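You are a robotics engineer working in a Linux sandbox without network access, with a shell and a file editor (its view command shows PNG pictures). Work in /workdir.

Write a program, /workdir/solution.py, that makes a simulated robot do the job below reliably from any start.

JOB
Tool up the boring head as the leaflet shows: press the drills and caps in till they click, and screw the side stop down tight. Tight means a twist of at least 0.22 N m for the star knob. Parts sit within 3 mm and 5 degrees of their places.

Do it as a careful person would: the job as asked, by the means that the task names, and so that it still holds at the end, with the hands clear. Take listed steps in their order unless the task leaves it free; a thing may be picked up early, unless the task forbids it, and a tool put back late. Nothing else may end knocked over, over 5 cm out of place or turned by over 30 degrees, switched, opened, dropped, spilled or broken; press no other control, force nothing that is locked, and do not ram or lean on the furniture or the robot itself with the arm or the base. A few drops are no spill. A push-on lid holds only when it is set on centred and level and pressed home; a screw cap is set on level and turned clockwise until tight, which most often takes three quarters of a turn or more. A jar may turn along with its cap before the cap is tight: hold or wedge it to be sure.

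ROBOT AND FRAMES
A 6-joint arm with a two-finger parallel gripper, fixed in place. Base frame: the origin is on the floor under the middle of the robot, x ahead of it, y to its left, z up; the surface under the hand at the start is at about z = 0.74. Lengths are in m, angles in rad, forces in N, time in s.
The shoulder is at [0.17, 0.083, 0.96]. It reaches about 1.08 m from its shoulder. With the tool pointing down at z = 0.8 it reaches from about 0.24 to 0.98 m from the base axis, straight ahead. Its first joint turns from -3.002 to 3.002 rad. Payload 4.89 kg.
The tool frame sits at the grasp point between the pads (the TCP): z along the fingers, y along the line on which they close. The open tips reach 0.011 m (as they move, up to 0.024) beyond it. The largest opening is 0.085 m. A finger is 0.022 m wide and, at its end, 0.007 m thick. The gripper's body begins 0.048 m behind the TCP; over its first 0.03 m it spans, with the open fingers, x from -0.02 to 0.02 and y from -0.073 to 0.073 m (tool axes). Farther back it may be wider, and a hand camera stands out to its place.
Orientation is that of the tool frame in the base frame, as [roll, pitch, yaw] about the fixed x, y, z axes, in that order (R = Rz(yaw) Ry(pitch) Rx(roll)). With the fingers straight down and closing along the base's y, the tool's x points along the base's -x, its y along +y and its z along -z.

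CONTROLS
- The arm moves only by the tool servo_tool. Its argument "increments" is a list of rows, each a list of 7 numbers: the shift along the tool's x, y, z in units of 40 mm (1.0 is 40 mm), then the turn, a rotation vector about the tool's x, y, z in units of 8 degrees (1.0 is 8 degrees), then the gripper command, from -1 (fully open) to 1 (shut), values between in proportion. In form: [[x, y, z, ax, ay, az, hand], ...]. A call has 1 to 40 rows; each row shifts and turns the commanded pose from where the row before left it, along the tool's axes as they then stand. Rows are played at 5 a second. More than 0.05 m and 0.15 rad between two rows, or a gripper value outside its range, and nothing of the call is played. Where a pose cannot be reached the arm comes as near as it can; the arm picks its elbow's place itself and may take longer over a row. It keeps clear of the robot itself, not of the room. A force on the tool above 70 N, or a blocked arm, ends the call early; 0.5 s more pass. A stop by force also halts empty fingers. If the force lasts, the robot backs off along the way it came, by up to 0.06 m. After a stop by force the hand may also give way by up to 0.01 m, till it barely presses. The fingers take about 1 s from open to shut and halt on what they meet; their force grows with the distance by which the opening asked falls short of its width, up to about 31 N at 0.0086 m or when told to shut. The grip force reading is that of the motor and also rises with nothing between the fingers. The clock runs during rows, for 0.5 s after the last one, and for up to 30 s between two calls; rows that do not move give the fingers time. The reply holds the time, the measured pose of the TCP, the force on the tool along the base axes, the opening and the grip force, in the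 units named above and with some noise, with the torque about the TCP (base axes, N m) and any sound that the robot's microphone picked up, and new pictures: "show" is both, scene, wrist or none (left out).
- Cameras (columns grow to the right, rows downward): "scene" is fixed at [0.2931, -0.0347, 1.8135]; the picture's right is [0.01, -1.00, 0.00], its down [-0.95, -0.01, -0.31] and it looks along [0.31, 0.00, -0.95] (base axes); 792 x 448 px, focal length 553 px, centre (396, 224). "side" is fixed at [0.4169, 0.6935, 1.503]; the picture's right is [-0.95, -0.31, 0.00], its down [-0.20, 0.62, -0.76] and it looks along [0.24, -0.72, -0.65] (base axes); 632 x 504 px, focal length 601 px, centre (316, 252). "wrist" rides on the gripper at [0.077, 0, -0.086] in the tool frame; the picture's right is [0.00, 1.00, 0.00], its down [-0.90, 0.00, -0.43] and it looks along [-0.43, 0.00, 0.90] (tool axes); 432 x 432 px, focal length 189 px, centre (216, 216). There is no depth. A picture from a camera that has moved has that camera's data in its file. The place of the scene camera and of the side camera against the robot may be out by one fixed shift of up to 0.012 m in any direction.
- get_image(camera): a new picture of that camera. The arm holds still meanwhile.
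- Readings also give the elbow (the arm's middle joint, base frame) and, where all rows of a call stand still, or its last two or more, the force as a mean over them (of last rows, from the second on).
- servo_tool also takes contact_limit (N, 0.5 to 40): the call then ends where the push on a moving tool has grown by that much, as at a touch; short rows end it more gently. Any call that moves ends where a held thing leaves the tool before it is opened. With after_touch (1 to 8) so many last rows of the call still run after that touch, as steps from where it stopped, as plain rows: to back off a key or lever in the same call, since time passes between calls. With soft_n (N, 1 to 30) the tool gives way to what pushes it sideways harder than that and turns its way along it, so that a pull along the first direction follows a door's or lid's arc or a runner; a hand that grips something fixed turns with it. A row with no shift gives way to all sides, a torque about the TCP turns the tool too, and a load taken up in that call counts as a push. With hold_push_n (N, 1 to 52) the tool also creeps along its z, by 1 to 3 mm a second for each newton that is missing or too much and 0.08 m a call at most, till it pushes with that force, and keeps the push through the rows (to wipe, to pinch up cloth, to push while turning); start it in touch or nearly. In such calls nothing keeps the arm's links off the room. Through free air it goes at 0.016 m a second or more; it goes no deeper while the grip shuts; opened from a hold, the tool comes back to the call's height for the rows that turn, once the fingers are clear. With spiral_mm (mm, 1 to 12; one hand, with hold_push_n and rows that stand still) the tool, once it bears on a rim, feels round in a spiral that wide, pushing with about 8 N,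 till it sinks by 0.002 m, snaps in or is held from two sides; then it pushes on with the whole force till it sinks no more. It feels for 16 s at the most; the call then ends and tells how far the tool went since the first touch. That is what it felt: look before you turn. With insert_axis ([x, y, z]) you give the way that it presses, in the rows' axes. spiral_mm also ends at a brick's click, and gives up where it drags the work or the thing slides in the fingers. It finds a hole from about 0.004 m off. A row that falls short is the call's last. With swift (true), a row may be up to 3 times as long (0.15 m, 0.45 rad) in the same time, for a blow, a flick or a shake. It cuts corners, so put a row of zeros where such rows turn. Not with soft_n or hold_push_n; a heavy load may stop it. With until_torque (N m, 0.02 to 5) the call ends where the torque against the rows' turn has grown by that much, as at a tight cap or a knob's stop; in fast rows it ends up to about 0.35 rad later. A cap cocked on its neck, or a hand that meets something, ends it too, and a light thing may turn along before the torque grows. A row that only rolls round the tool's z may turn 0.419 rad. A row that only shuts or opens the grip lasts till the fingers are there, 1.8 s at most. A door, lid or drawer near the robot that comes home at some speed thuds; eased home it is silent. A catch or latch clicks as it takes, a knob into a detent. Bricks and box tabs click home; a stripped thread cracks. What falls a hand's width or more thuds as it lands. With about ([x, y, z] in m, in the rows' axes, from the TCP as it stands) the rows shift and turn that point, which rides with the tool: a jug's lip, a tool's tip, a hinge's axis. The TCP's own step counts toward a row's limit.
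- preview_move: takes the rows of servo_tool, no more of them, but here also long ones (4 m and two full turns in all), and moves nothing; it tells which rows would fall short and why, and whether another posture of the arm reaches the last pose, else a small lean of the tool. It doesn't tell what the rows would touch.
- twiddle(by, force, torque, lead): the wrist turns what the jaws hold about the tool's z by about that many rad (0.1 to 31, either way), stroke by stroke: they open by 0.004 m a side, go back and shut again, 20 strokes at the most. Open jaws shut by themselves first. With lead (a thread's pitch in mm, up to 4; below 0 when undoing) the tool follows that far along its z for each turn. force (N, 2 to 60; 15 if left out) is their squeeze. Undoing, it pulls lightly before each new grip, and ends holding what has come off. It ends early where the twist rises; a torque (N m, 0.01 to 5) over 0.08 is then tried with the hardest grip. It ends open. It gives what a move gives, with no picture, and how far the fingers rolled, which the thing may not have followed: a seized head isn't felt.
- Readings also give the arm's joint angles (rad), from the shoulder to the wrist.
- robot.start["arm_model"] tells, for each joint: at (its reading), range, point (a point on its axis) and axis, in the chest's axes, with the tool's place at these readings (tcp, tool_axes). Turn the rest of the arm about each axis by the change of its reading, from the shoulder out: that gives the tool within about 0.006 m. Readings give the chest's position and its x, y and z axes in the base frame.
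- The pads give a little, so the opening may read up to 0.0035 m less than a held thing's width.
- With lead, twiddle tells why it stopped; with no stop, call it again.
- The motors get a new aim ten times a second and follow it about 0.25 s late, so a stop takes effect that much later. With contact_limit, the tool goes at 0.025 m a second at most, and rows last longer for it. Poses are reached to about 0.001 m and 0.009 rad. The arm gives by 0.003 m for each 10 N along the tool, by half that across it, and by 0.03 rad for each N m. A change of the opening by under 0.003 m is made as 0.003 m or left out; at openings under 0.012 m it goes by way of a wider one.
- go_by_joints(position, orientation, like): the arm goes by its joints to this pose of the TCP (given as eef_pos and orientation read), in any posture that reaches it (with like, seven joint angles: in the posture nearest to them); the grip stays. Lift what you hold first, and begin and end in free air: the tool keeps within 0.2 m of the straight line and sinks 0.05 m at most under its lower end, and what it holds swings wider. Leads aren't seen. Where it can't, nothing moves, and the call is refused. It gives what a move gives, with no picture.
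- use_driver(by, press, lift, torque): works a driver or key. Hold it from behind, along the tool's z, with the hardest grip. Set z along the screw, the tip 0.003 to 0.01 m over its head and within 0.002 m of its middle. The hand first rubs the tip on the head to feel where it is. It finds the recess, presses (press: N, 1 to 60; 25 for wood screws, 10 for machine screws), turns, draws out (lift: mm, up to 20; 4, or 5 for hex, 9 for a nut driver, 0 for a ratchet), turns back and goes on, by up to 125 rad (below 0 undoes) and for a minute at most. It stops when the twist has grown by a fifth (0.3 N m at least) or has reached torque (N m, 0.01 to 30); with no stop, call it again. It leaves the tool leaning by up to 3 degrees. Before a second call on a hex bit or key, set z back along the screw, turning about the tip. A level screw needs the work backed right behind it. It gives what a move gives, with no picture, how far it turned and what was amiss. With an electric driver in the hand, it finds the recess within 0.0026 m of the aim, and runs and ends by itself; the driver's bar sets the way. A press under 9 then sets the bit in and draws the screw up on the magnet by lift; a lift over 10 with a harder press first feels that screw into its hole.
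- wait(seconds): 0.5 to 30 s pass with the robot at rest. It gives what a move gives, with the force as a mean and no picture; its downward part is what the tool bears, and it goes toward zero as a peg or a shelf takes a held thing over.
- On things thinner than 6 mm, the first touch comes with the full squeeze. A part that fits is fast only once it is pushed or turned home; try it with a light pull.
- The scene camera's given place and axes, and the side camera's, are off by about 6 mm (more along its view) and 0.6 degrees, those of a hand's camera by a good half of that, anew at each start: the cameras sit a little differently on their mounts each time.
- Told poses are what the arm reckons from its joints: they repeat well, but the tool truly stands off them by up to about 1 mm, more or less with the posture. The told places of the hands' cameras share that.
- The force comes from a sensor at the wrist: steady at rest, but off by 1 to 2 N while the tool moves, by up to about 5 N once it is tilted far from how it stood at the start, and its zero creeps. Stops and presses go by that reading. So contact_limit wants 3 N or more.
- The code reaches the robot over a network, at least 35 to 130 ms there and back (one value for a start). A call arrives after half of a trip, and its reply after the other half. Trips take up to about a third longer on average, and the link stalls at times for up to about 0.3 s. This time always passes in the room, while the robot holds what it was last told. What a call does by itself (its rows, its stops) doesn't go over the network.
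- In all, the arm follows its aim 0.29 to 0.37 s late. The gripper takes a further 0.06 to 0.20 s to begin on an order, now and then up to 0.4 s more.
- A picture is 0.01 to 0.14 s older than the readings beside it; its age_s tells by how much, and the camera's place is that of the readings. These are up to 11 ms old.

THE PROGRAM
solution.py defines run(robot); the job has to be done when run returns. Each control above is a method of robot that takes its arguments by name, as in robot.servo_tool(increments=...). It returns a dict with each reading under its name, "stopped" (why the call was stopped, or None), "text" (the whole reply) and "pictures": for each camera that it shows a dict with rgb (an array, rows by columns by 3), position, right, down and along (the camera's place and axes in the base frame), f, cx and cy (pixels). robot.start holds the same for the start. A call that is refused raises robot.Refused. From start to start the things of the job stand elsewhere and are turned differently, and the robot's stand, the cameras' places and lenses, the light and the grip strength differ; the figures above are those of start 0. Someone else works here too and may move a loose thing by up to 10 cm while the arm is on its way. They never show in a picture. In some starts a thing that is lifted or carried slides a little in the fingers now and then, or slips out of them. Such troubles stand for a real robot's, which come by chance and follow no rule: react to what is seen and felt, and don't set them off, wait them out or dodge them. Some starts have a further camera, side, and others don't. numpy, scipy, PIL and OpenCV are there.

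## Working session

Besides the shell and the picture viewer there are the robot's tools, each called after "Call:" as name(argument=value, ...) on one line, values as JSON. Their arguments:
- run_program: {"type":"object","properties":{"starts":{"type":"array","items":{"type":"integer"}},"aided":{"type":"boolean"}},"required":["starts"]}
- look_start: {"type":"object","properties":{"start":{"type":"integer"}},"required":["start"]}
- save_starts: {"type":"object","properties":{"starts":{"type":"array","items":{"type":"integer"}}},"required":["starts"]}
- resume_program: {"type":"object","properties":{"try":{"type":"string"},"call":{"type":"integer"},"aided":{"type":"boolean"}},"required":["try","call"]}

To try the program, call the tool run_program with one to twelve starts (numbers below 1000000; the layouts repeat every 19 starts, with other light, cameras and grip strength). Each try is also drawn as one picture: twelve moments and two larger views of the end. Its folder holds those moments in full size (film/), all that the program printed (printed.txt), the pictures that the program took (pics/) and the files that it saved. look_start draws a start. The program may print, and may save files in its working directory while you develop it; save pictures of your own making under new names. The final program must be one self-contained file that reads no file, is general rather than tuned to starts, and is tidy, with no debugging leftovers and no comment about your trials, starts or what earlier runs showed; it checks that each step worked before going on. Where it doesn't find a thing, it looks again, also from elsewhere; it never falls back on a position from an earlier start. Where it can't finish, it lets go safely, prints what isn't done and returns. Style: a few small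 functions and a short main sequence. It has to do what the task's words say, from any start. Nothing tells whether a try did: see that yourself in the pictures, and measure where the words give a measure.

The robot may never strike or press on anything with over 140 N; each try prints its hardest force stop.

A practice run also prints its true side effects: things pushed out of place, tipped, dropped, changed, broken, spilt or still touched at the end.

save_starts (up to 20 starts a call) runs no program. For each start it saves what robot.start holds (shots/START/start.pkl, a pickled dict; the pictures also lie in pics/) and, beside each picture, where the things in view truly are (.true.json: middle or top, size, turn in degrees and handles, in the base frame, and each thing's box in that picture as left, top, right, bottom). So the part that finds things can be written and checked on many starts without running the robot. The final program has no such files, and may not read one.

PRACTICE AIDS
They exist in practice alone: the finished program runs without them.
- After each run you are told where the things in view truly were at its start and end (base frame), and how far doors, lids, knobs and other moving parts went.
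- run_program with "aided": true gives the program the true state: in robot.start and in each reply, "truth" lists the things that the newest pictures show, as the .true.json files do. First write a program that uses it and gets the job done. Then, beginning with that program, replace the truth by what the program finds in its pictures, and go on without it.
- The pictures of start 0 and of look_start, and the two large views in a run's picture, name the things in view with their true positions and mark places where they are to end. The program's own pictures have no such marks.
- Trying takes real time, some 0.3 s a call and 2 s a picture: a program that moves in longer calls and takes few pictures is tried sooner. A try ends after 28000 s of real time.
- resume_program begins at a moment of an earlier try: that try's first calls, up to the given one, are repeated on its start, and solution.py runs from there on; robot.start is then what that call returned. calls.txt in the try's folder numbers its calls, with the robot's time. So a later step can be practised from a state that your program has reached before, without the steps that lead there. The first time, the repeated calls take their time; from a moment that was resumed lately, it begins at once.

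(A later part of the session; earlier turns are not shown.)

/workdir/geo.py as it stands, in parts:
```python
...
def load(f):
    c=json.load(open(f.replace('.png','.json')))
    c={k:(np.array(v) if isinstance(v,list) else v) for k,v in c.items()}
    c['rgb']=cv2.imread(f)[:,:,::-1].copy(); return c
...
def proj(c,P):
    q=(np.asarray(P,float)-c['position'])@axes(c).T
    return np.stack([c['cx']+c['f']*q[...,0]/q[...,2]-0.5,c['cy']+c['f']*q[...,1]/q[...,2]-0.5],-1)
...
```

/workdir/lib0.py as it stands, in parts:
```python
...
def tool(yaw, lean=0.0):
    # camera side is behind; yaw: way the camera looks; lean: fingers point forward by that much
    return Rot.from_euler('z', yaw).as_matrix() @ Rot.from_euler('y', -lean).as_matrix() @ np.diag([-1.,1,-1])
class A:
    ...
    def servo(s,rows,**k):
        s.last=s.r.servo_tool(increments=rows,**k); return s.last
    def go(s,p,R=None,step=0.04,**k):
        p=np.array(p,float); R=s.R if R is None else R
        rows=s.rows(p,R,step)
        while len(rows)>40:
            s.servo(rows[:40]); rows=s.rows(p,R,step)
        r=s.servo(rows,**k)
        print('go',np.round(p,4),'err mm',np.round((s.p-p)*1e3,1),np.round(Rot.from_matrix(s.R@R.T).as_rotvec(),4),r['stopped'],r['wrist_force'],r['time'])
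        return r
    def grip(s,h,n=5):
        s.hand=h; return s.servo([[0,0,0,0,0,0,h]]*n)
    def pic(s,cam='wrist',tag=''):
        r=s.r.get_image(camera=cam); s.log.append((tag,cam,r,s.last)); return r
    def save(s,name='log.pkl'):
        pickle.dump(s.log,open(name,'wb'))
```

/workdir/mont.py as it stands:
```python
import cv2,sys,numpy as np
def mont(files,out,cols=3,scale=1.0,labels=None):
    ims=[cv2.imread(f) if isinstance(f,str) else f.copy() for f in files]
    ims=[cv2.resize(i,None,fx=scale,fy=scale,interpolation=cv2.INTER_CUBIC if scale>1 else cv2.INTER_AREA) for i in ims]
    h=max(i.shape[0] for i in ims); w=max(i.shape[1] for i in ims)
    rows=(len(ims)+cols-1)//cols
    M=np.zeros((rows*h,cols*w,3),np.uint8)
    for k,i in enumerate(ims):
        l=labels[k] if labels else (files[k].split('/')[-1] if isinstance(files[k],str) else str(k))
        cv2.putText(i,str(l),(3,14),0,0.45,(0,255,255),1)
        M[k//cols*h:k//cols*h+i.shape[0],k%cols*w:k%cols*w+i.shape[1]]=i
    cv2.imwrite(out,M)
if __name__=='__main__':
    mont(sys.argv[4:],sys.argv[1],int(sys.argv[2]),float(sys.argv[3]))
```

View /workdir/v/a.png

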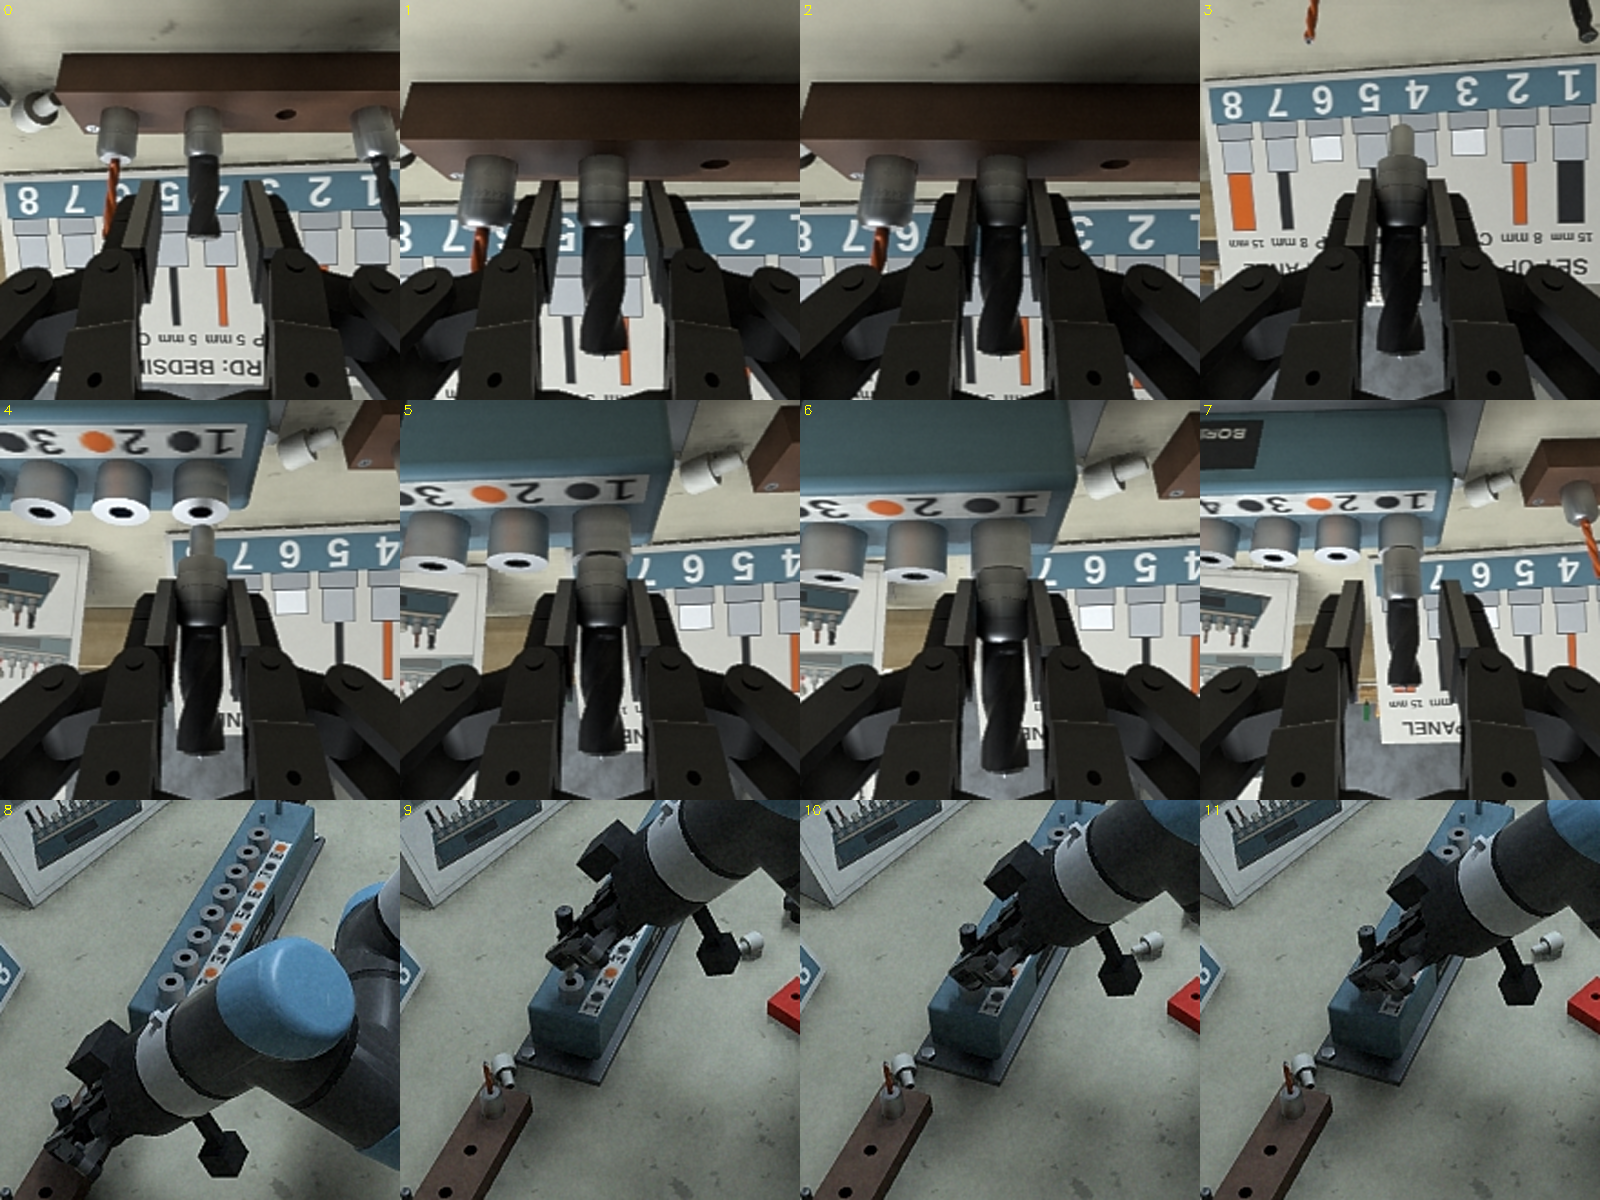

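```bash
cd /workdir && cat lib0.py > solution.py; cat >> solution.py <<'EOF'
def show(tag,r,name=None):
    t=[(t['centre'],t['tilt']) for t in r.get('truth',[]) if name and t['name']==name]
    print(tag,r['eef_pos'],r['orientation'],r['wrist_force'],r['finger_gap'],r['grip_force'],r['stopped'],r.get('heard'),t,r['time'])
def run(robot):
    a=A(robot)
    R=tool(0,np.radians(40))
    T={t['name']:t for t in robot.start['truth']}
    x0,y0=T['thick black drill']['centre'][:2]
    def shift(d,n=1,**k):
        return a.servo([[float(v) for v in a.R.T@np.array(d)/0.04/n]+[0,0,0,a.hand]]*n,**k)
    for name,hole,err in (('thick black drill',0,0),('medium orange drill',1,0.0012),('thin orange drill',3,0.0022)):
        G=np.array(T[name]['centre'][:2]+[0.780]); p=G-R[:,2]*0.014
        a.hand=0.25
        a.go([G[0]-.06,G[1],0.92],R)
        a.go(p-R[:,2]*0.05,R)
        a.go(p,R,step=0.01)
        a.grip(1,1)
        off=a.R.T@(G-a.p)
        a.go(a.p+[0,0,0.03],R,step=0.005)
        a.go(a.p+[0,0,0.13],R)
        H=np.array([x0-0.025,y0-0.153-0.032*hole+err,0.816+0.018+0.015+0.004])
        a.go(H-R@off+[0,0,0.08],R)
        a.go(H-R@off,R)
        print('seat z',(H-R@off)[2]-0.019)
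        r=shift([0,0,-0.022],8,contact_limit=5); show('touch',r,name)
        for i in range(14):
            r=shift([0,0,-0.0015]); show('step',r,name)
            if r.get('heard') or r['wrist_force'][2]>40: break
        print(r['text'])
        show('zero',shift([0,0,0]),name)
        show('up',shift([0,0,0.002]),name)
        show('up',shift([0,0,0.002]),name)
        show('open',a.grip(0.35,1),name)
        a.go(a.p-R[:,2]*0.06,R)
        a.go(a.p+[0,0,0.06],R)
EOF
```

```text
(no output)
```

Call:
run_program(starts=[0], aided=true)

```text
start 0: the program ran to its end; ended at 108 s after 87 calls; force stops 0; side effects: none; picture: runs/005_start0/film.png
truly, at the start (base frame, m): side stop middle [0.539, -0.009, 0.754], turned -24.0 degrees; thick black drill middle [0.75, 0.244, 0.786], turned -90.0 degrees; medium orange drill middle [0.75, -0.302, 0.786], turned -90.0 degrees; blanking cap middle [0.764, 0.153, 0.75], turned 39.0 degrees; thin orange drill middle [0.75, 0.202, 0.786], turned -90.0 degrees; thin black drill middle [0.75, -0.386, 0.786], turned -90.0 degrees; blanking cap middle [0.611, -0.071, 0.75], turned 56.0 degrees; medium black drill middle [0.75, 0.328, 0.786], turned -90.0 degrees; thick orange drill middle [0.75, -0.344, 0.786], turned -90.0 degrees; star knob middle [0.574, -0.139, 0.756], turned 132.0 degrees
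truly, at the end (base frame, m): side stop middle [0.539, -0.009, 0.754], turned -24.0 degrees; thick black drill middle [0.725, 0.09, 0.841], turned -117.0 degrees; medium orange drill middle [0.725, 0.058, 0.841], turned -90.0 degrees; blanking cap middle [0.764, 0.153, 0.75], turned 39.0 degrees; thin orange drill middle [0.715, -0.007, 0.849], turned -101.0 degrees; thin black drill middle [0.75, -0.386, 0.786], turned -90.0 degrees; blanking cap middle [0.611, -0.071, 0.75], turned 56.0 degrees; medium black drill middle [0.75, 0.328, 0.786], turned -90.0 degrees; thick orange drill middle [0.75, -0.344, 0.786], turned -90.0 degrees; star knob middle [0.574, -0.139, 0.756], turned 132.0 degrees; set-up card middle [0.95, 0.242, 0.829], turned -85.0 degrees; leaflet middle [0.974, -0.254, 0.873], turned -105.0 degrees
ne [([0.725, -0.003, 0.855], 1)] 92.1
step [0.7157, -0.0021, 0.8602] [-3.141, 0.703, 3.14] [-0.4, 0.4, 15.3] 0.0187 31.1 None None [([0.725, -0.003, 0.855], 1)] 93.0
step [0.7156, -0.0021, 0.8601] [-3.141, 0.707, 3.141] [-0.9, 0.8, 19.3] 0.0187 30.9 None None [([0.725, -0.003, 0.855], 0)] 93.9
step [0.7156, -0.0021, 0.8601] [-3.142, 0.708, 3.141] [-1.2, 0.7, 21.1] 0.0187 30.5 None None [([0.725, -0.003, 0.855], 0)] 94.8
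step [0.7157, -0.0022, 0.859] [-3.141, 0.712, -3.142] [-0.9, 0.2, 23.1] 0.0187 30.9 None None [([0.725, -0.003, 0.855], 1)] 95.7
step [0.7157, -0.0021, 0.8583] [-3.141, 0.712, -3.142] [-1.6, 0.2, 23.6] 0.0187 30.6 None None [([0.725, -0.003, 0.855], 1)] 96.6
step [0.7156, -0.0021, 0.8573] [-3.14, 0.716, -3.141] [0.8, 0.4, 25.2] 0.0187 31.0 None None [([0.725, -0.003, 0.855], 1)] 97.5
step [0.7155, -0.0022, 0.8559] [3.141, 0.716, -3.141] [0.8, 0.3, 25.0] 0.0187 30.7 None None [([0.725, -0.003, 0.855], 1)] 98.3
step [0.7154, -0.0021, 0.8545] [-3.14, 0.717, -3.141] [1.8, 0.5, 25.3] 0.0187 30.5 None None [([0.725, -0.003, 0.855], 1)] 99.2
step [0.7152, -0.0021, 0.8531] [-3.14, 0.717, -3.141] [1.7, 0.7, 25.6] 0.0187 30.6 None None [([0.725, -0.003, 0.855], 0)] 100.1
step [0.7152, -0.0021, 0.8528] [-3.14, 0.717, -3.141] [1.7, 0.9, 26.9] 0.0187 31.1 None None [([0.725, -0.003, 0.855], 0)] 101.0
time: 101.0
eef_pos: [0.7152, -0.0021, 0.8528]
orientation: [-3.14, 0.717, -3.141]
wrist_force: [1.7, 0.9, 26.9]
moment: [0.04, -0.29, 0.06]
finger_gap: 0.0187
grip_force: 31.1
joint angles: [-0.278, 0.559, 0.0, 2.115, 3.37, 1.391, -0.211]
elbow: [0.2782, -0.055, 1.3208]
joints allow a turn about the tool's z of: [3.142, -2.793]
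chest position: [-0.0006, -0.0001, 0.9602]
chest axes: [[1.0, 0.0, 0.0006], [0.0, 1.0, 0.0], [-0.0006, 0.0, 1.0]]
zero [0.7152, -0.0021, 0.8528] [-3.14, 0.717, -3.141] [1.1, 0.7, 26.3] 0.0187 31.0 None None [([0.725, -0.003, 0.855], 0)] 101.9
up [0.7152, -0.0021, 0.8527] [-3.14, 0.716, -3.141] [1.4, 0.9, 25.4] 0.0187 30.3 None None [([0.725, -0.003, 0.855], 0)] 102.8
up [0.7152, -0.0021, 0.8527] [3.141, 0.716, -3.141] [1.5, 0.8, 20.6] 0.0187 30.9 None None [([0.725, -0.003, 0.855], 0)] 103.7
open [0.7161, -0.0022, 0.8526] [-3.141, 0.714, -3.141] [0.3, -0.3, -0.1] 0.0275 0.0 None None [([0.725, -0.008, 0.854], 8)] 105.4
go [ 0.6775 -0.0022  0.8986] err mm [-0.4 -0.4 -8.3] [-0.0005  0.0171 -0.0008] None [-0.1, 0.0, -0.5] 106.5
go [ 0.6771 -0.0026  0.9503] err mm [ 0.8  0.2 -0.3] [-0.0005  0.0011 -0.001 ] None [-0.6, -0.1, -0.3] 107.6
```

```bash
cd /workdir && grep -vE "^(joint|elbow|chest|time|eef|orient|wrist|finger|grip_|moment)" runs/005_start0/printed.txt | cut -c1-170
```

```text
go [0.69  0.244 0.92 ] err mm [-0.5 -0.5 -0.8] [-0.0005  0.0001 -0.002 ] None [0.1, -0.9, -0.3] 4.7
go [0.7089 0.244  0.829 ] err mm [-0.3  0.6  0.5] [-0.0005  0.0001  0.    ] None [0.1, -0.7, 0.2] 6.9
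go [0.741  0.244  0.7907] err mm [ 0.6  0.7 -0. ] [-0.0005  0.0001  0.    ] None [-1.0, -0.5, -0.4] 8.8
go [0.7415 0.2446 0.8209] err mm [ 0.2  0.2 -0.1] [-0.0003  0.0001  0.0001] None [0.5, -0.3, -1.9] 12.3
go [0.7417 0.2448 0.9508] err mm [ 0.4 -0.2  0.7] [-0.0005  0.0051  0.0082] None [-0.4, -0.4, -1.1] 13.8
go [0.7165 0.0916 0.9439] err mm [-1.  -0.6 -0.1] [0.0005 0.0011 0.001 ] None [0.0, -0.6, -1.7] 15.3
go [0.7165 0.0916 0.8639] err mm [ 0.1  1.2 -0.3] [ 0.0003 -0.0049 -0.0001] None [0.4, 0.0, -1.3] 16.4
seat z 0.8449161276703973
touch [0.7171, 0.0912, 0.8576] [-3.136, 0.702, -3.14] [-0.9, -3.0, -0.8] 0.0187 31.1 stopped in row 5: the force on the tool changed by as much as was asked; the commande
step [0.7171, 0.0911, 0.8568] [-3.136, 0.702, -3.14] [-0.6, -3.9, -0.2] 0.0187 30.8 None None [([0.725, 0.091, 0.852], 1)] 18.9
step [0.717, 0.0913, 0.8549] [-3.136, 0.702, -3.14] [-1.5, -3.7, -0.3] 0.0187 30.8 None None [([0.725, 0.091, 0.85], 1)] 19.7
step [0.7166, 0.0912, 0.8539] [-3.136, 0.702, -3.14] [-0.4, -3.4, -0.1] 0.0187 30.8 None None [([0.725, 0.091, 0.849], 1)] 20.6
step [0.7167, 0.0911, 0.8521] [-3.136, 0.702, -3.14] [-0.7, -3.5, 0.2] 0.0187 30.7 None None [([0.725, 0.091, 0.847], 1)] 21.5
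step [0.7167, 0.0913, 0.851] [-3.136, 0.702, -3.14] [-0.5, -3.0, 0.0] 0.0187 31.1 None None [([0.725, 0.091, 0.846], 1)] 22.4
step [0.7168, 0.0912, 0.849] [-3.136, 0.702, -3.14] [-0.8, -3.5, -0.3] 0.0187 31.0 None None [([0.725, 0.091, 0.844], 1)] 23.3
step [0.7169, 0.0909, 0.8481] [-3.136, 0.702, 3.142] [-1.0, -3.1, 0.0] 0.0187 31.3 None None [([0.725, 0.091, 0.843], 1)] 24.2
step [0.7166, 0.0911, 0.8463] [-3.138, 0.702, 3.142] [-1.0, -3.0, 0.7] 0.0187 30.7 None None [([0.725, 0.091, 0.841], 1)] 25.1
step [0.7165, 0.0911, 0.8462] [-3.138, 0.705, -3.141] [-1.4, -3.0, 3.2] 0.0187 30.8 None None [([0.725, 0.091, 0.841], 1)] 25.9
step [0.7164, 0.0911, 0.8462] [-3.138, 0.707, -3.141] [-1.4, -3.2, 5.1] 0.0187 31.0 None None [([0.725, 0.091, 0.841], 0)] 26.8
step [0.7164, 0.0911, 0.8461] [-3.138, 0.709, 3.141] [-1.4, -3.2, 6.8] 0.0187 31.4 None None [([0.725, 0.091, 0.841], 0)] 27.7
step [0.7163, 0.0911, 0.8461] [-3.138, 0.71, 3.141] [-1.9, -3.1, 11.5] 0.0187 30.6 None None [([0.725, 0.091, 0.841], 1)] 28.6
step [0.7163, 0.0911, 0.846] [-3.138, 0.712, 3.141] [-1.7, -3.1, 13.8] 0.0187 30.9 None None [([0.725, 0.091, 0.841], 1)] 29.5
step [0.7162, 0.0911, 0.8459] [-3.138, 0.716, 3.142] [-2.0, -2.7, 18.0] 0.0187 31.3 None None [([0.725, 0.091, 0.841], 1)] 30.4
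zero [0.7162, 0.0911, 0.8459] [-3.138, 0.716, 3.142] [-2.1, -2.9, 17.9] 0.0187 30.7 None None [([0.725, 0.091, 0.841], 1)] 31.3
up [0.7163, 0.0911, 0.846] [-3.138, 0.712, -3.142] [-1.4, -3.2, 13.7] 0.0187 30.8 None None [([0.725, 0.091, 0.841], 1)] 32.2
up [0.7164, 0.0911, 0.8461] [-3.138, 0.71, -3.142] [-1.0, -3.0, 9.2] 0.0187 30.4 None None [([0.725, 0.091, 0.841], 0)] 33.0
open [0.7163, 0.0911, 0.8462] [-3.138, 0.71, -3.142] [-0.2, -0.2, -0.3] 0.028 0.1 None None [([0.725, 0.09, 0.841], 0)] 35.0
go [0.6777 0.0911 0.8922] err mm [ 0.8  1.1 -5.2] [ 0.0066  0.0071 -0.0011] None [0.1, -0.5, -0.3] 36.1
go [0.6785 0.0922 0.947 ] err mm [-0.5  0.   0.4] [-0.0028  0.0051 -0.0007] None [0.3, -0.5, -0.4] 37.1
go [ 0.69  -0.302  0.92 ] err mm [ 0.2 -0.7  0.7] [ 0.0012 -0.0029  0.0014] None [0.1, -0.5, -0.3] 39.8
go [ 0.7089 -0.302   0.829 ] err mm [ 0.3  0.3 -0.1] [-0.0003 -0.0029  0.0001] None [0.3, -0.2, -0.4] 41.1
go [ 0.741  -0.302   0.7907] err mm [-0.7  0.4 -0.4] [-0.0003 -0.0029  0.0013] None [-0.4, -0.4, -0.8] 42.8
go [ 0.7402 -0.3016  0.8202] err mm [ 0.  -0.3  0.6] [-0.0003 -0.0039  0.0001] None [0.3, -0.5, -0.9] 46.2
go [ 0.7402 -0.3019  0.9508] err mm [-0.1  0.7 -0.1] [-0.0012  0.0051 -0.0016] None [-0.6, 0.0, -1.2] 47.7
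go [0.7151 0.0606 0.9431] err mm [ 0.9 -0.8 -1.8] [ 0.0012 -0.0049  0.0026] None [0.3, -0.1, -0.7] 51.3
go [0.7151 0.0606 0.8631] err mm [0.3 0.1 0.9] [-0.0066 -0.0019 -0.0039] None [-0.3, 0.1, -0.5] 53.2
seat z 0.8441493903390329
touch [0.715, 0.0608, 0.8583] [-3.133, 0.7, -3.14] [0.1, -1.0, -1.0] 0.0187 30.8 stopped in row 5: the force on the tool changed by as much as was asked; the commanded po
step [0.715, 0.0605, 0.8578] [-3.129, 0.702, -3.138] [-0.2, -3.6, 1.7] 0.0187 31.2 None None [([0.725, 0.06, 0.854], 1)] 55.7
step [0.715, 0.0604, 0.8576] [-3.128, 0.703, -3.138] [-0.1, -3.7, 3.6] 0.0187 30.7 None None [([0.725, 0.06, 0.854], 1)] 56.6
step [0.7153, 0.0596, 0.854] [-3.129, 0.698, 3.141] [0.8, -4.7, -0.4] 0.0187 31.1 None None [([0.726, 0.059, 0.85], 2)] 57.5
step [0.7156, 0.0595, 0.8525] [-3.133, 0.696, 3.14] [0.8, -3.8, 0.6] 0.0187 30.6 None None [([0.726, 0.059, 0.848], 2)] 58.4
step [0.7153, 0.0595, 0.8504] [-3.13, 0.696, 3.14] [-0.6, -5.9, 1.0] 0.0187 30.9 None None [([0.726, 0.059, 0.846], 2)] 59.2
step [0.7153, 0.0595, 0.8489] [-3.133, 0.695, 3.14] [0.1, -3.6, 0.3] 0.0187 30.6 None None [([0.726, 0.059, 0.845], 2)] 60.1
step [0.7152, 0.0594, 0.848] [-3.131, 0.697, 3.14] [-0.2, -6.0, 0.9] 0.0187 30.6 None None [([0.726, 0.059, 0.844], 2)] 61.0
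step [0.7149, 0.0595, 0.8462] [-3.131, 0.697, 3.14] [0.1, -6.4, 1.2] 0.0187 30.6 None None [([0.726, 0.059, 0.842], 2)] 61.9
step [0.7151, 0.0593, 0.8456] [-3.131, 0.698, 3.14] [-0.7, -6.0, 3.2] 0.0187 30.5 None None [([0.726, 0.059, 0.841], 2)] 62.8
step [0.715, 0.0593, 0.8455] [-3.131, 0.7, 3.14] [-0.5, -6.0, 4.2] 0.0187 30.9 None None [([0.726, 0.059, 0.841], 1)] 63.7
step [0.7149, 0.0593, 0.8454] [-3.131, 0.702, 3.14] [-1.3, -6.2, 8.0] 0.0187 31.0 None None [([0.725, 0.059, 0.841], 1)] 64.6
step [0.7149, 0.0593, 0.8453] [-3.131, 0.705, 3.14] [-1.5, -6.0, 10.1] 0.0187 30.8 None None [([0.725, 0.059, 0.841], 1)] 65.5
step [0.7148, 0.0593, 0.8452] [-3.131, 0.707, 3.14] [-1.9, -5.9, 14.3] 0.0187 30.4 None None [([0.725, 0.059, 0.841], 1)] 66.3
step [0.7147, 0.0593, 0.8451] [-3.131, 0.709, 3.14] [-2.1, -5.4, 16.8] 0.0187 30.8 None None [([0.725, 0.059, 0.841], 1)] 67.2
zero [0.7147, 0.0593, 0.8451] [-3.131, 0.709, 3.14] [-2.0, -5.7, 16.5] 0.0187 30.6 None None [([0.725, 0.059, 0.841], 1)] 68.1
up [0.7148, 0.0593, 0.8451] [-3.13, 0.705, 3.14] [-1.6, -5.8, 12.5] 0.0187 30.6 None None [([0.725, 0.059, 0.841], 1)] 69.0
up [0.7149, 0.0593, 0.8453] [-3.131, 0.703, 3.14] [-1.0, -6.0, 8.1] 0.0187 30.8 None None [([0.725, 0.059, 0.841], 1)] 69.9
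open [0.7149, 0.0582, 0.8461] [-3.13, 0.705, 3.138] [-0.1, -3.6, 1.6] 0.0275 0.0 None None [([0.725, 0.058, 0.841], 0)] 72.0
go [0.6763 0.0582 0.8921] err mm [-0.1  2.  -5.4] [0.0081 0.0071 0.0052] None [0.2, -0.2, -0.5] 73.1
go [0.6762 0.0602 0.9467] err mm [0.5 0.4 0.5] [-0.0027 -0.0019  0.0043] None [-0.1, -0.5, -0.9] 74.3
go [0.69  0.202 0.92 ] err mm [ 0.5  0.5 -0.9] [-0.0043  0.0001 -0.0052] None [-0.2, -0.8, -0.2] 75.8
go [0.7089 0.202  0.829 ] err mm [-0.3  0.3  0.2] [0.0058 0.0031 0.0053] None [-0.1, -0.3, -0.3] 77.3
go [0.741  0.202  0.7907] err mm [-0.2 -0.7  0.3] [-0.0028  0.0031 -0.0039] None [-0.9, 0.0, -0.1] 79.2
go [0.7408 0.2017 0.8212] err mm [ 0.2  0.1 -0.5] [-0.0028 -0.0029 -0.0039] None [0.1, 0.0, -1.2] 82.5
go [0.741  0.2018 0.9507] err mm [-0.7 -0.3  0.4] [-0.0027 -0.0019  0.0053] None [-0.3, -0.7, -0.8] 84.2
go [ 0.7158 -0.0031  0.9442] err mm [-1.  -0.3 -0.1] [-0.0003 -0.0039 -0.0029] None [0.0, -0.1, -0.7] 86.1
go [ 0.7158 -0.0031  0.8642] err mm [ 0.   0.8 -1. ] [ 0.0005  0.0051 -0.0012] None [-0.1, -0.1, -1.0] 87.2
seat z 0.8451712759122358
touch [0.716, -0.0022, 0.8603] [-3.14, 0.693, 3.14] [-0.5, -0.5, 0.5] 0.0187 30.8 stopped in row 4: the force on the tool changed by as much as was asked; the commanded p
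step [0.7159, -0.0022, 0.8603] [3.141, 0.695, 3.14] [0.2, -0.1, 2.9] 0.0187 30.2 None None [([0.725, -0.003, 0.855], 1)] 89.5
step [0.7158, -0.0022, 0.8603] [3.141, 0.696, 3.14] [-0.5, -0.3, 6.8] 0.0187 30.4 None None [([0.725, -0.003, 0.855], 1)] 90.4
step [0.7157, -0.0022, 0.8602] [-3.142, 0.699, 3.14] [-0.4, 0.0, 10.9] 0.0187 31.3 None None [([0.725, -0.003, 0.855], 1)] 91.2
step [0.7157, -0.0022, 0.8602] [-3.141, 0.702, 3.14] [-0.7, 0.2, 13.1] 0.0187 31.3 None None [([0.725, -0.003, 0.855], 1)] 92.1
step [0.7157, -0.0021, 0.8602] [-3.141, 0.703, 3.14] [-0.4, 0.4, 15.3] 0.0187 31.1 None None [([0.725, -0.003, 0.855], 1)] 93.0
step [0.7156, -0.0021, 0.8601] [-3.141, 0.707, 3.141] [-0.9, 0.8, 19.3] 0.0187 30.9 None None [([0.725, -0.003, 0.855], 0)] 93.9
step [0.7156, -0.0021, 0.8601] [-3.142, 0.708, 3.141] [-1.2, 0.7, 21.1] 0.0187 30.5 None None [([0.725, -0.003, 0.855], 0)] 94.8
step [0.7157, -0.0022, 0.859] [-3.141, 0.712, -3.142] [-0.9, 0.2, 23.1] 0.0187 30.9 None None [([0.725, -0.003, 0.855], 1)] 95.7
step [0.7157, -0.0021, 0.8583] [-3.141, 0.712, -3.142] [-1.6, 0.2, 23.6] 0.0187 30.6 None None [([0.725, -0.003, 0.855], 1)] 96.6
step [0.7156, -0.0021, 0.8573] [-3.14, 0.716, -3.141] [0.8, 0.4, 25.2] 0.0187 31.0 None None [([0.725, -0.003, 0.855], 1)] 97.5
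step [0.7155, -0.0022, 0.8559] [3.141, 0.716, -3.141] [0.8, 0.3, 25.0] 0.0187 30.7 None None [([0.725, -0.003, 0.855], 1)] 98.3
step [0.7154, -0.0021, 0.8545] [-3.14, 0.717, -3.141] [1.8, 0.5, 25.3] 0.0187 30.5 None None [([0.725, -0.003, 0.855], 1)] 99.2
step [0.7152, -0.0021, 0.8531] [-3.14, 0.717, -3.141] [1.7, 0.7, 25.6] 0.0187 30.6 None None [([0.725, -0.003, 0.855], 0)] 100.1
step [0.7152, -0.0021, 0.8528] [-3.14, 0.717, -3.141] [1.7, 0.9, 26.9] 0.0187 31.1 None None [([0.725, -0.003, 0.855], 0)] 101.0
zero [0.7152, -0.0021, 0.8528] [-3.14, 0.717, -3.141] [1.1, 0.7, 26.3] 0.0187 31.0 None None [([0.725, -0.003, 0.855], 0)] 101.9
up [0.7152, -0.0021, 0.8527] [-3.14, 0.716, -3.141] [1.4, 0.9, 25.4] 0.0187 30.3 None None [([0.725, -0.003, 0.855], 0)] 102.8
up [0.7152, -0.0021, 0.8527] [3.141, 0.716, -3.141] [1.5, 0.8, 20.6] 0.0187 30.9 None None [([0.725, -0.003, 0.855], 0)] 103.7
open [0.7161, -0.0022, 0.8526] [-3.141, 0.714, -3.141] [0.3, -0.3, -0.1] 0.0275 0.0 None None [([0.725, -0.008, 0.854], 8)] 105.4
go [ 0.6775 -0.0022  0.8986] err mm [-0.4 -0.4 -8.3] [-0.0005  0.0171 -0.0008] None [-0.1, 0.0, -0.5] 106.5
go [ 0.6771 -0.0026  0.9503] err mm [ 0.8  0.2 -0.3] [-0.0005  0.0011 -0.001 ] None [-0.6, -0.1, -0.3] 107.6
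```

```bash
cd /workdir
cat lib0.py > solution.py; cat >> solution.py <<'EOF'
def run(robot):
    a=A(robot)
    R=tool(0,np.radians(108))
    a.go([0.6,-0.03,1.2],tool(0,0.8))
    a.go([0.62,-0.03,1.25],tool(0,np.radians(90)))
    a.go([0.56,-0.03,1.32],R)
    for h in (1,0.55,0.3,-0.4,-1):
        a.grip(h,1); a.pic('scene')
    a.grip(0.55,1)
    a.go([0.56,-0.03,1.32],R@Rot.from_euler('z',np.pi/2).as_matrix()); a.pic('scene')
    a.go([0.56,-0.03,1.32],R@Rot.from_euler('z',np.pi*0.99).as_matrix()); a.pic('scene')
    a.save()
EOF
```

```text
(no output)
```

Call:
run_program(starts=[0])

```text
start 0: the program ran to its end; ended at 21 s after 18 calls; force stops 0; side effects: none; picture: runs/006_start0/film.png
truly, at the start (base frame, m): side stop middle [0.539, -0.009, 0.754], turned -24.0 degrees; thick black drill middle [0.75, 0.244, 0.786], turned -90.0 degrees; medium orange drill middle [0.75, -0.302, 0.786], turned -90.0 degrees; blanking cap middle [0.764, 0.153, 0.75], turned 39.0 degrees; thin orange drill middle [0.75, 0.202, 0.786], turned -90.0 degrees; thin black drill middle [0.75, -0.386, 0.786], turned -90.0 degrees; blanking cap middle [0.611, -0.071, 0.75], turned 56.0 degrees; medium black drill middle [0.75, 0.328, 0.786], turned -90.0 degrees; thick orange drill middle [0.75, -0.344, 0.786], turned -90.0 degrees; star knob middle [0.574, -0.139, 0.756], turned 132.0 degrees
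truly, at the end (base frame, m): side stop middle [0.539, -0.009, 0.754], turned -24.0 degrees; thick black drill middle [0.75, 0.244, 0.786], turned -90.0 degrees; medium orange drill middle [0.75, -0.302, 0.786], turned -90.0 degrees; blanking cap middle [0.764, 0.153, 0.75], turned 39.0 degrees; thin orange drill middle [0.75, 0.202, 0.786], turned -90.0 degrees; thin black drill middle [0.75, -0.386, 0.786], turned -90.0 degrees; blanking cap middle [0.611, -0.071, 0.75], turned 56.0 degrees; medium black drill middle [0.75, 0.328, 0.786], turned -90.0 degrees; thick orange drill middle [0.75, -0.344, 0.786], turned -90.0 degrees; star knob middle [0.574, -0.139, 0.756], turned 132.0 degrees
go [ 0.6  -0.03  1.2 ] err mm [-0.2  0.9 -0.3] [-0.0053  0.004  -0.0038] None [-0.5, -0.8, -0.9] 2.3
go [ 0.62 -0.03  1.25] err mm [-0.4 -0.5  0.1] [ 0.0025 -0.0029  0.003 ] None [-0.7, -0.1, -1.1] 4.2
go [ 0.56 -0.03  1.32] err mm [ 0.1 -1.2 -0.5] [ 0.0056 -0.0006  0.0019] None [-0.5, 1.0, -1.1] 5.5
go [ 0.56 -0.03  1.32] err mm [0.6 0.2 0.3] [ 0.      0.0034 -0.0038] None [-0.5, 0.2, -0.6] 18.2
go [ 0.56 -0.03  1.32] err mm [-0.3  1.4  0.1] [-0.2519  0.0043 -0.0872] None [-0.7, 0.7, -1.1] 21.2
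```

```bash
cd /workdir && python3 - <<'EOF'
from geo import *
from mont import mont
from scipy.spatial.transform import Rotation as Rot
L=pickle.load(open('runs/006_start0/log.pkl','rb'))
ims=[]
for k,(tag,cam,r,last) in enumerate(L):
    if k in (2,3): continue
    c=r['pictures']['scene']; R=Rot.from_euler('xyz',last['orientation']).as_matrix(); p=np.array(last['eef_pos'])
    res=0.0004
    zs=np.arange(0.04,-0.27,-res); us=np.arange(-0.11,0.11,res)
    ax=0 if k==5 else 1
    Z,U=np.meshgrid(zs,us,indexing='ij')
    P=p+Z[...,None]*R[:,2]+U[...,None]*R[:,ax]
    uv=proj(c,P).astype(np.float32)
    im=cv2.remap(c['rgb'],uv[...,0],uv[...,1],cv2.INTER_CUBIC)[:,:,::-1]
    im=(255*(im/255.)**0.55).astype(np.uint8).copy()
    for z in np.arange(0.02,-0.27,-0.02):
        y=int((0.04-z)/res); 
        for u in np.arange(-0.1,0.11,0.02): cv2.circle(im,(int((u+.11)/res),y),1,(0,0,255) if abs(u)>1e-6 and abs(z)>1e-6 else (0,255,0),-1)
        cv2.putText(im,'%d'%round(z*1000),(0,y+4),0,0.35,(0,0,255))
    ims.append(im)
mont([ims[0],ims[1],ims[2],ims[3]],'v/a.png',4,0.9)
EOF
```

```text
(no output)
```

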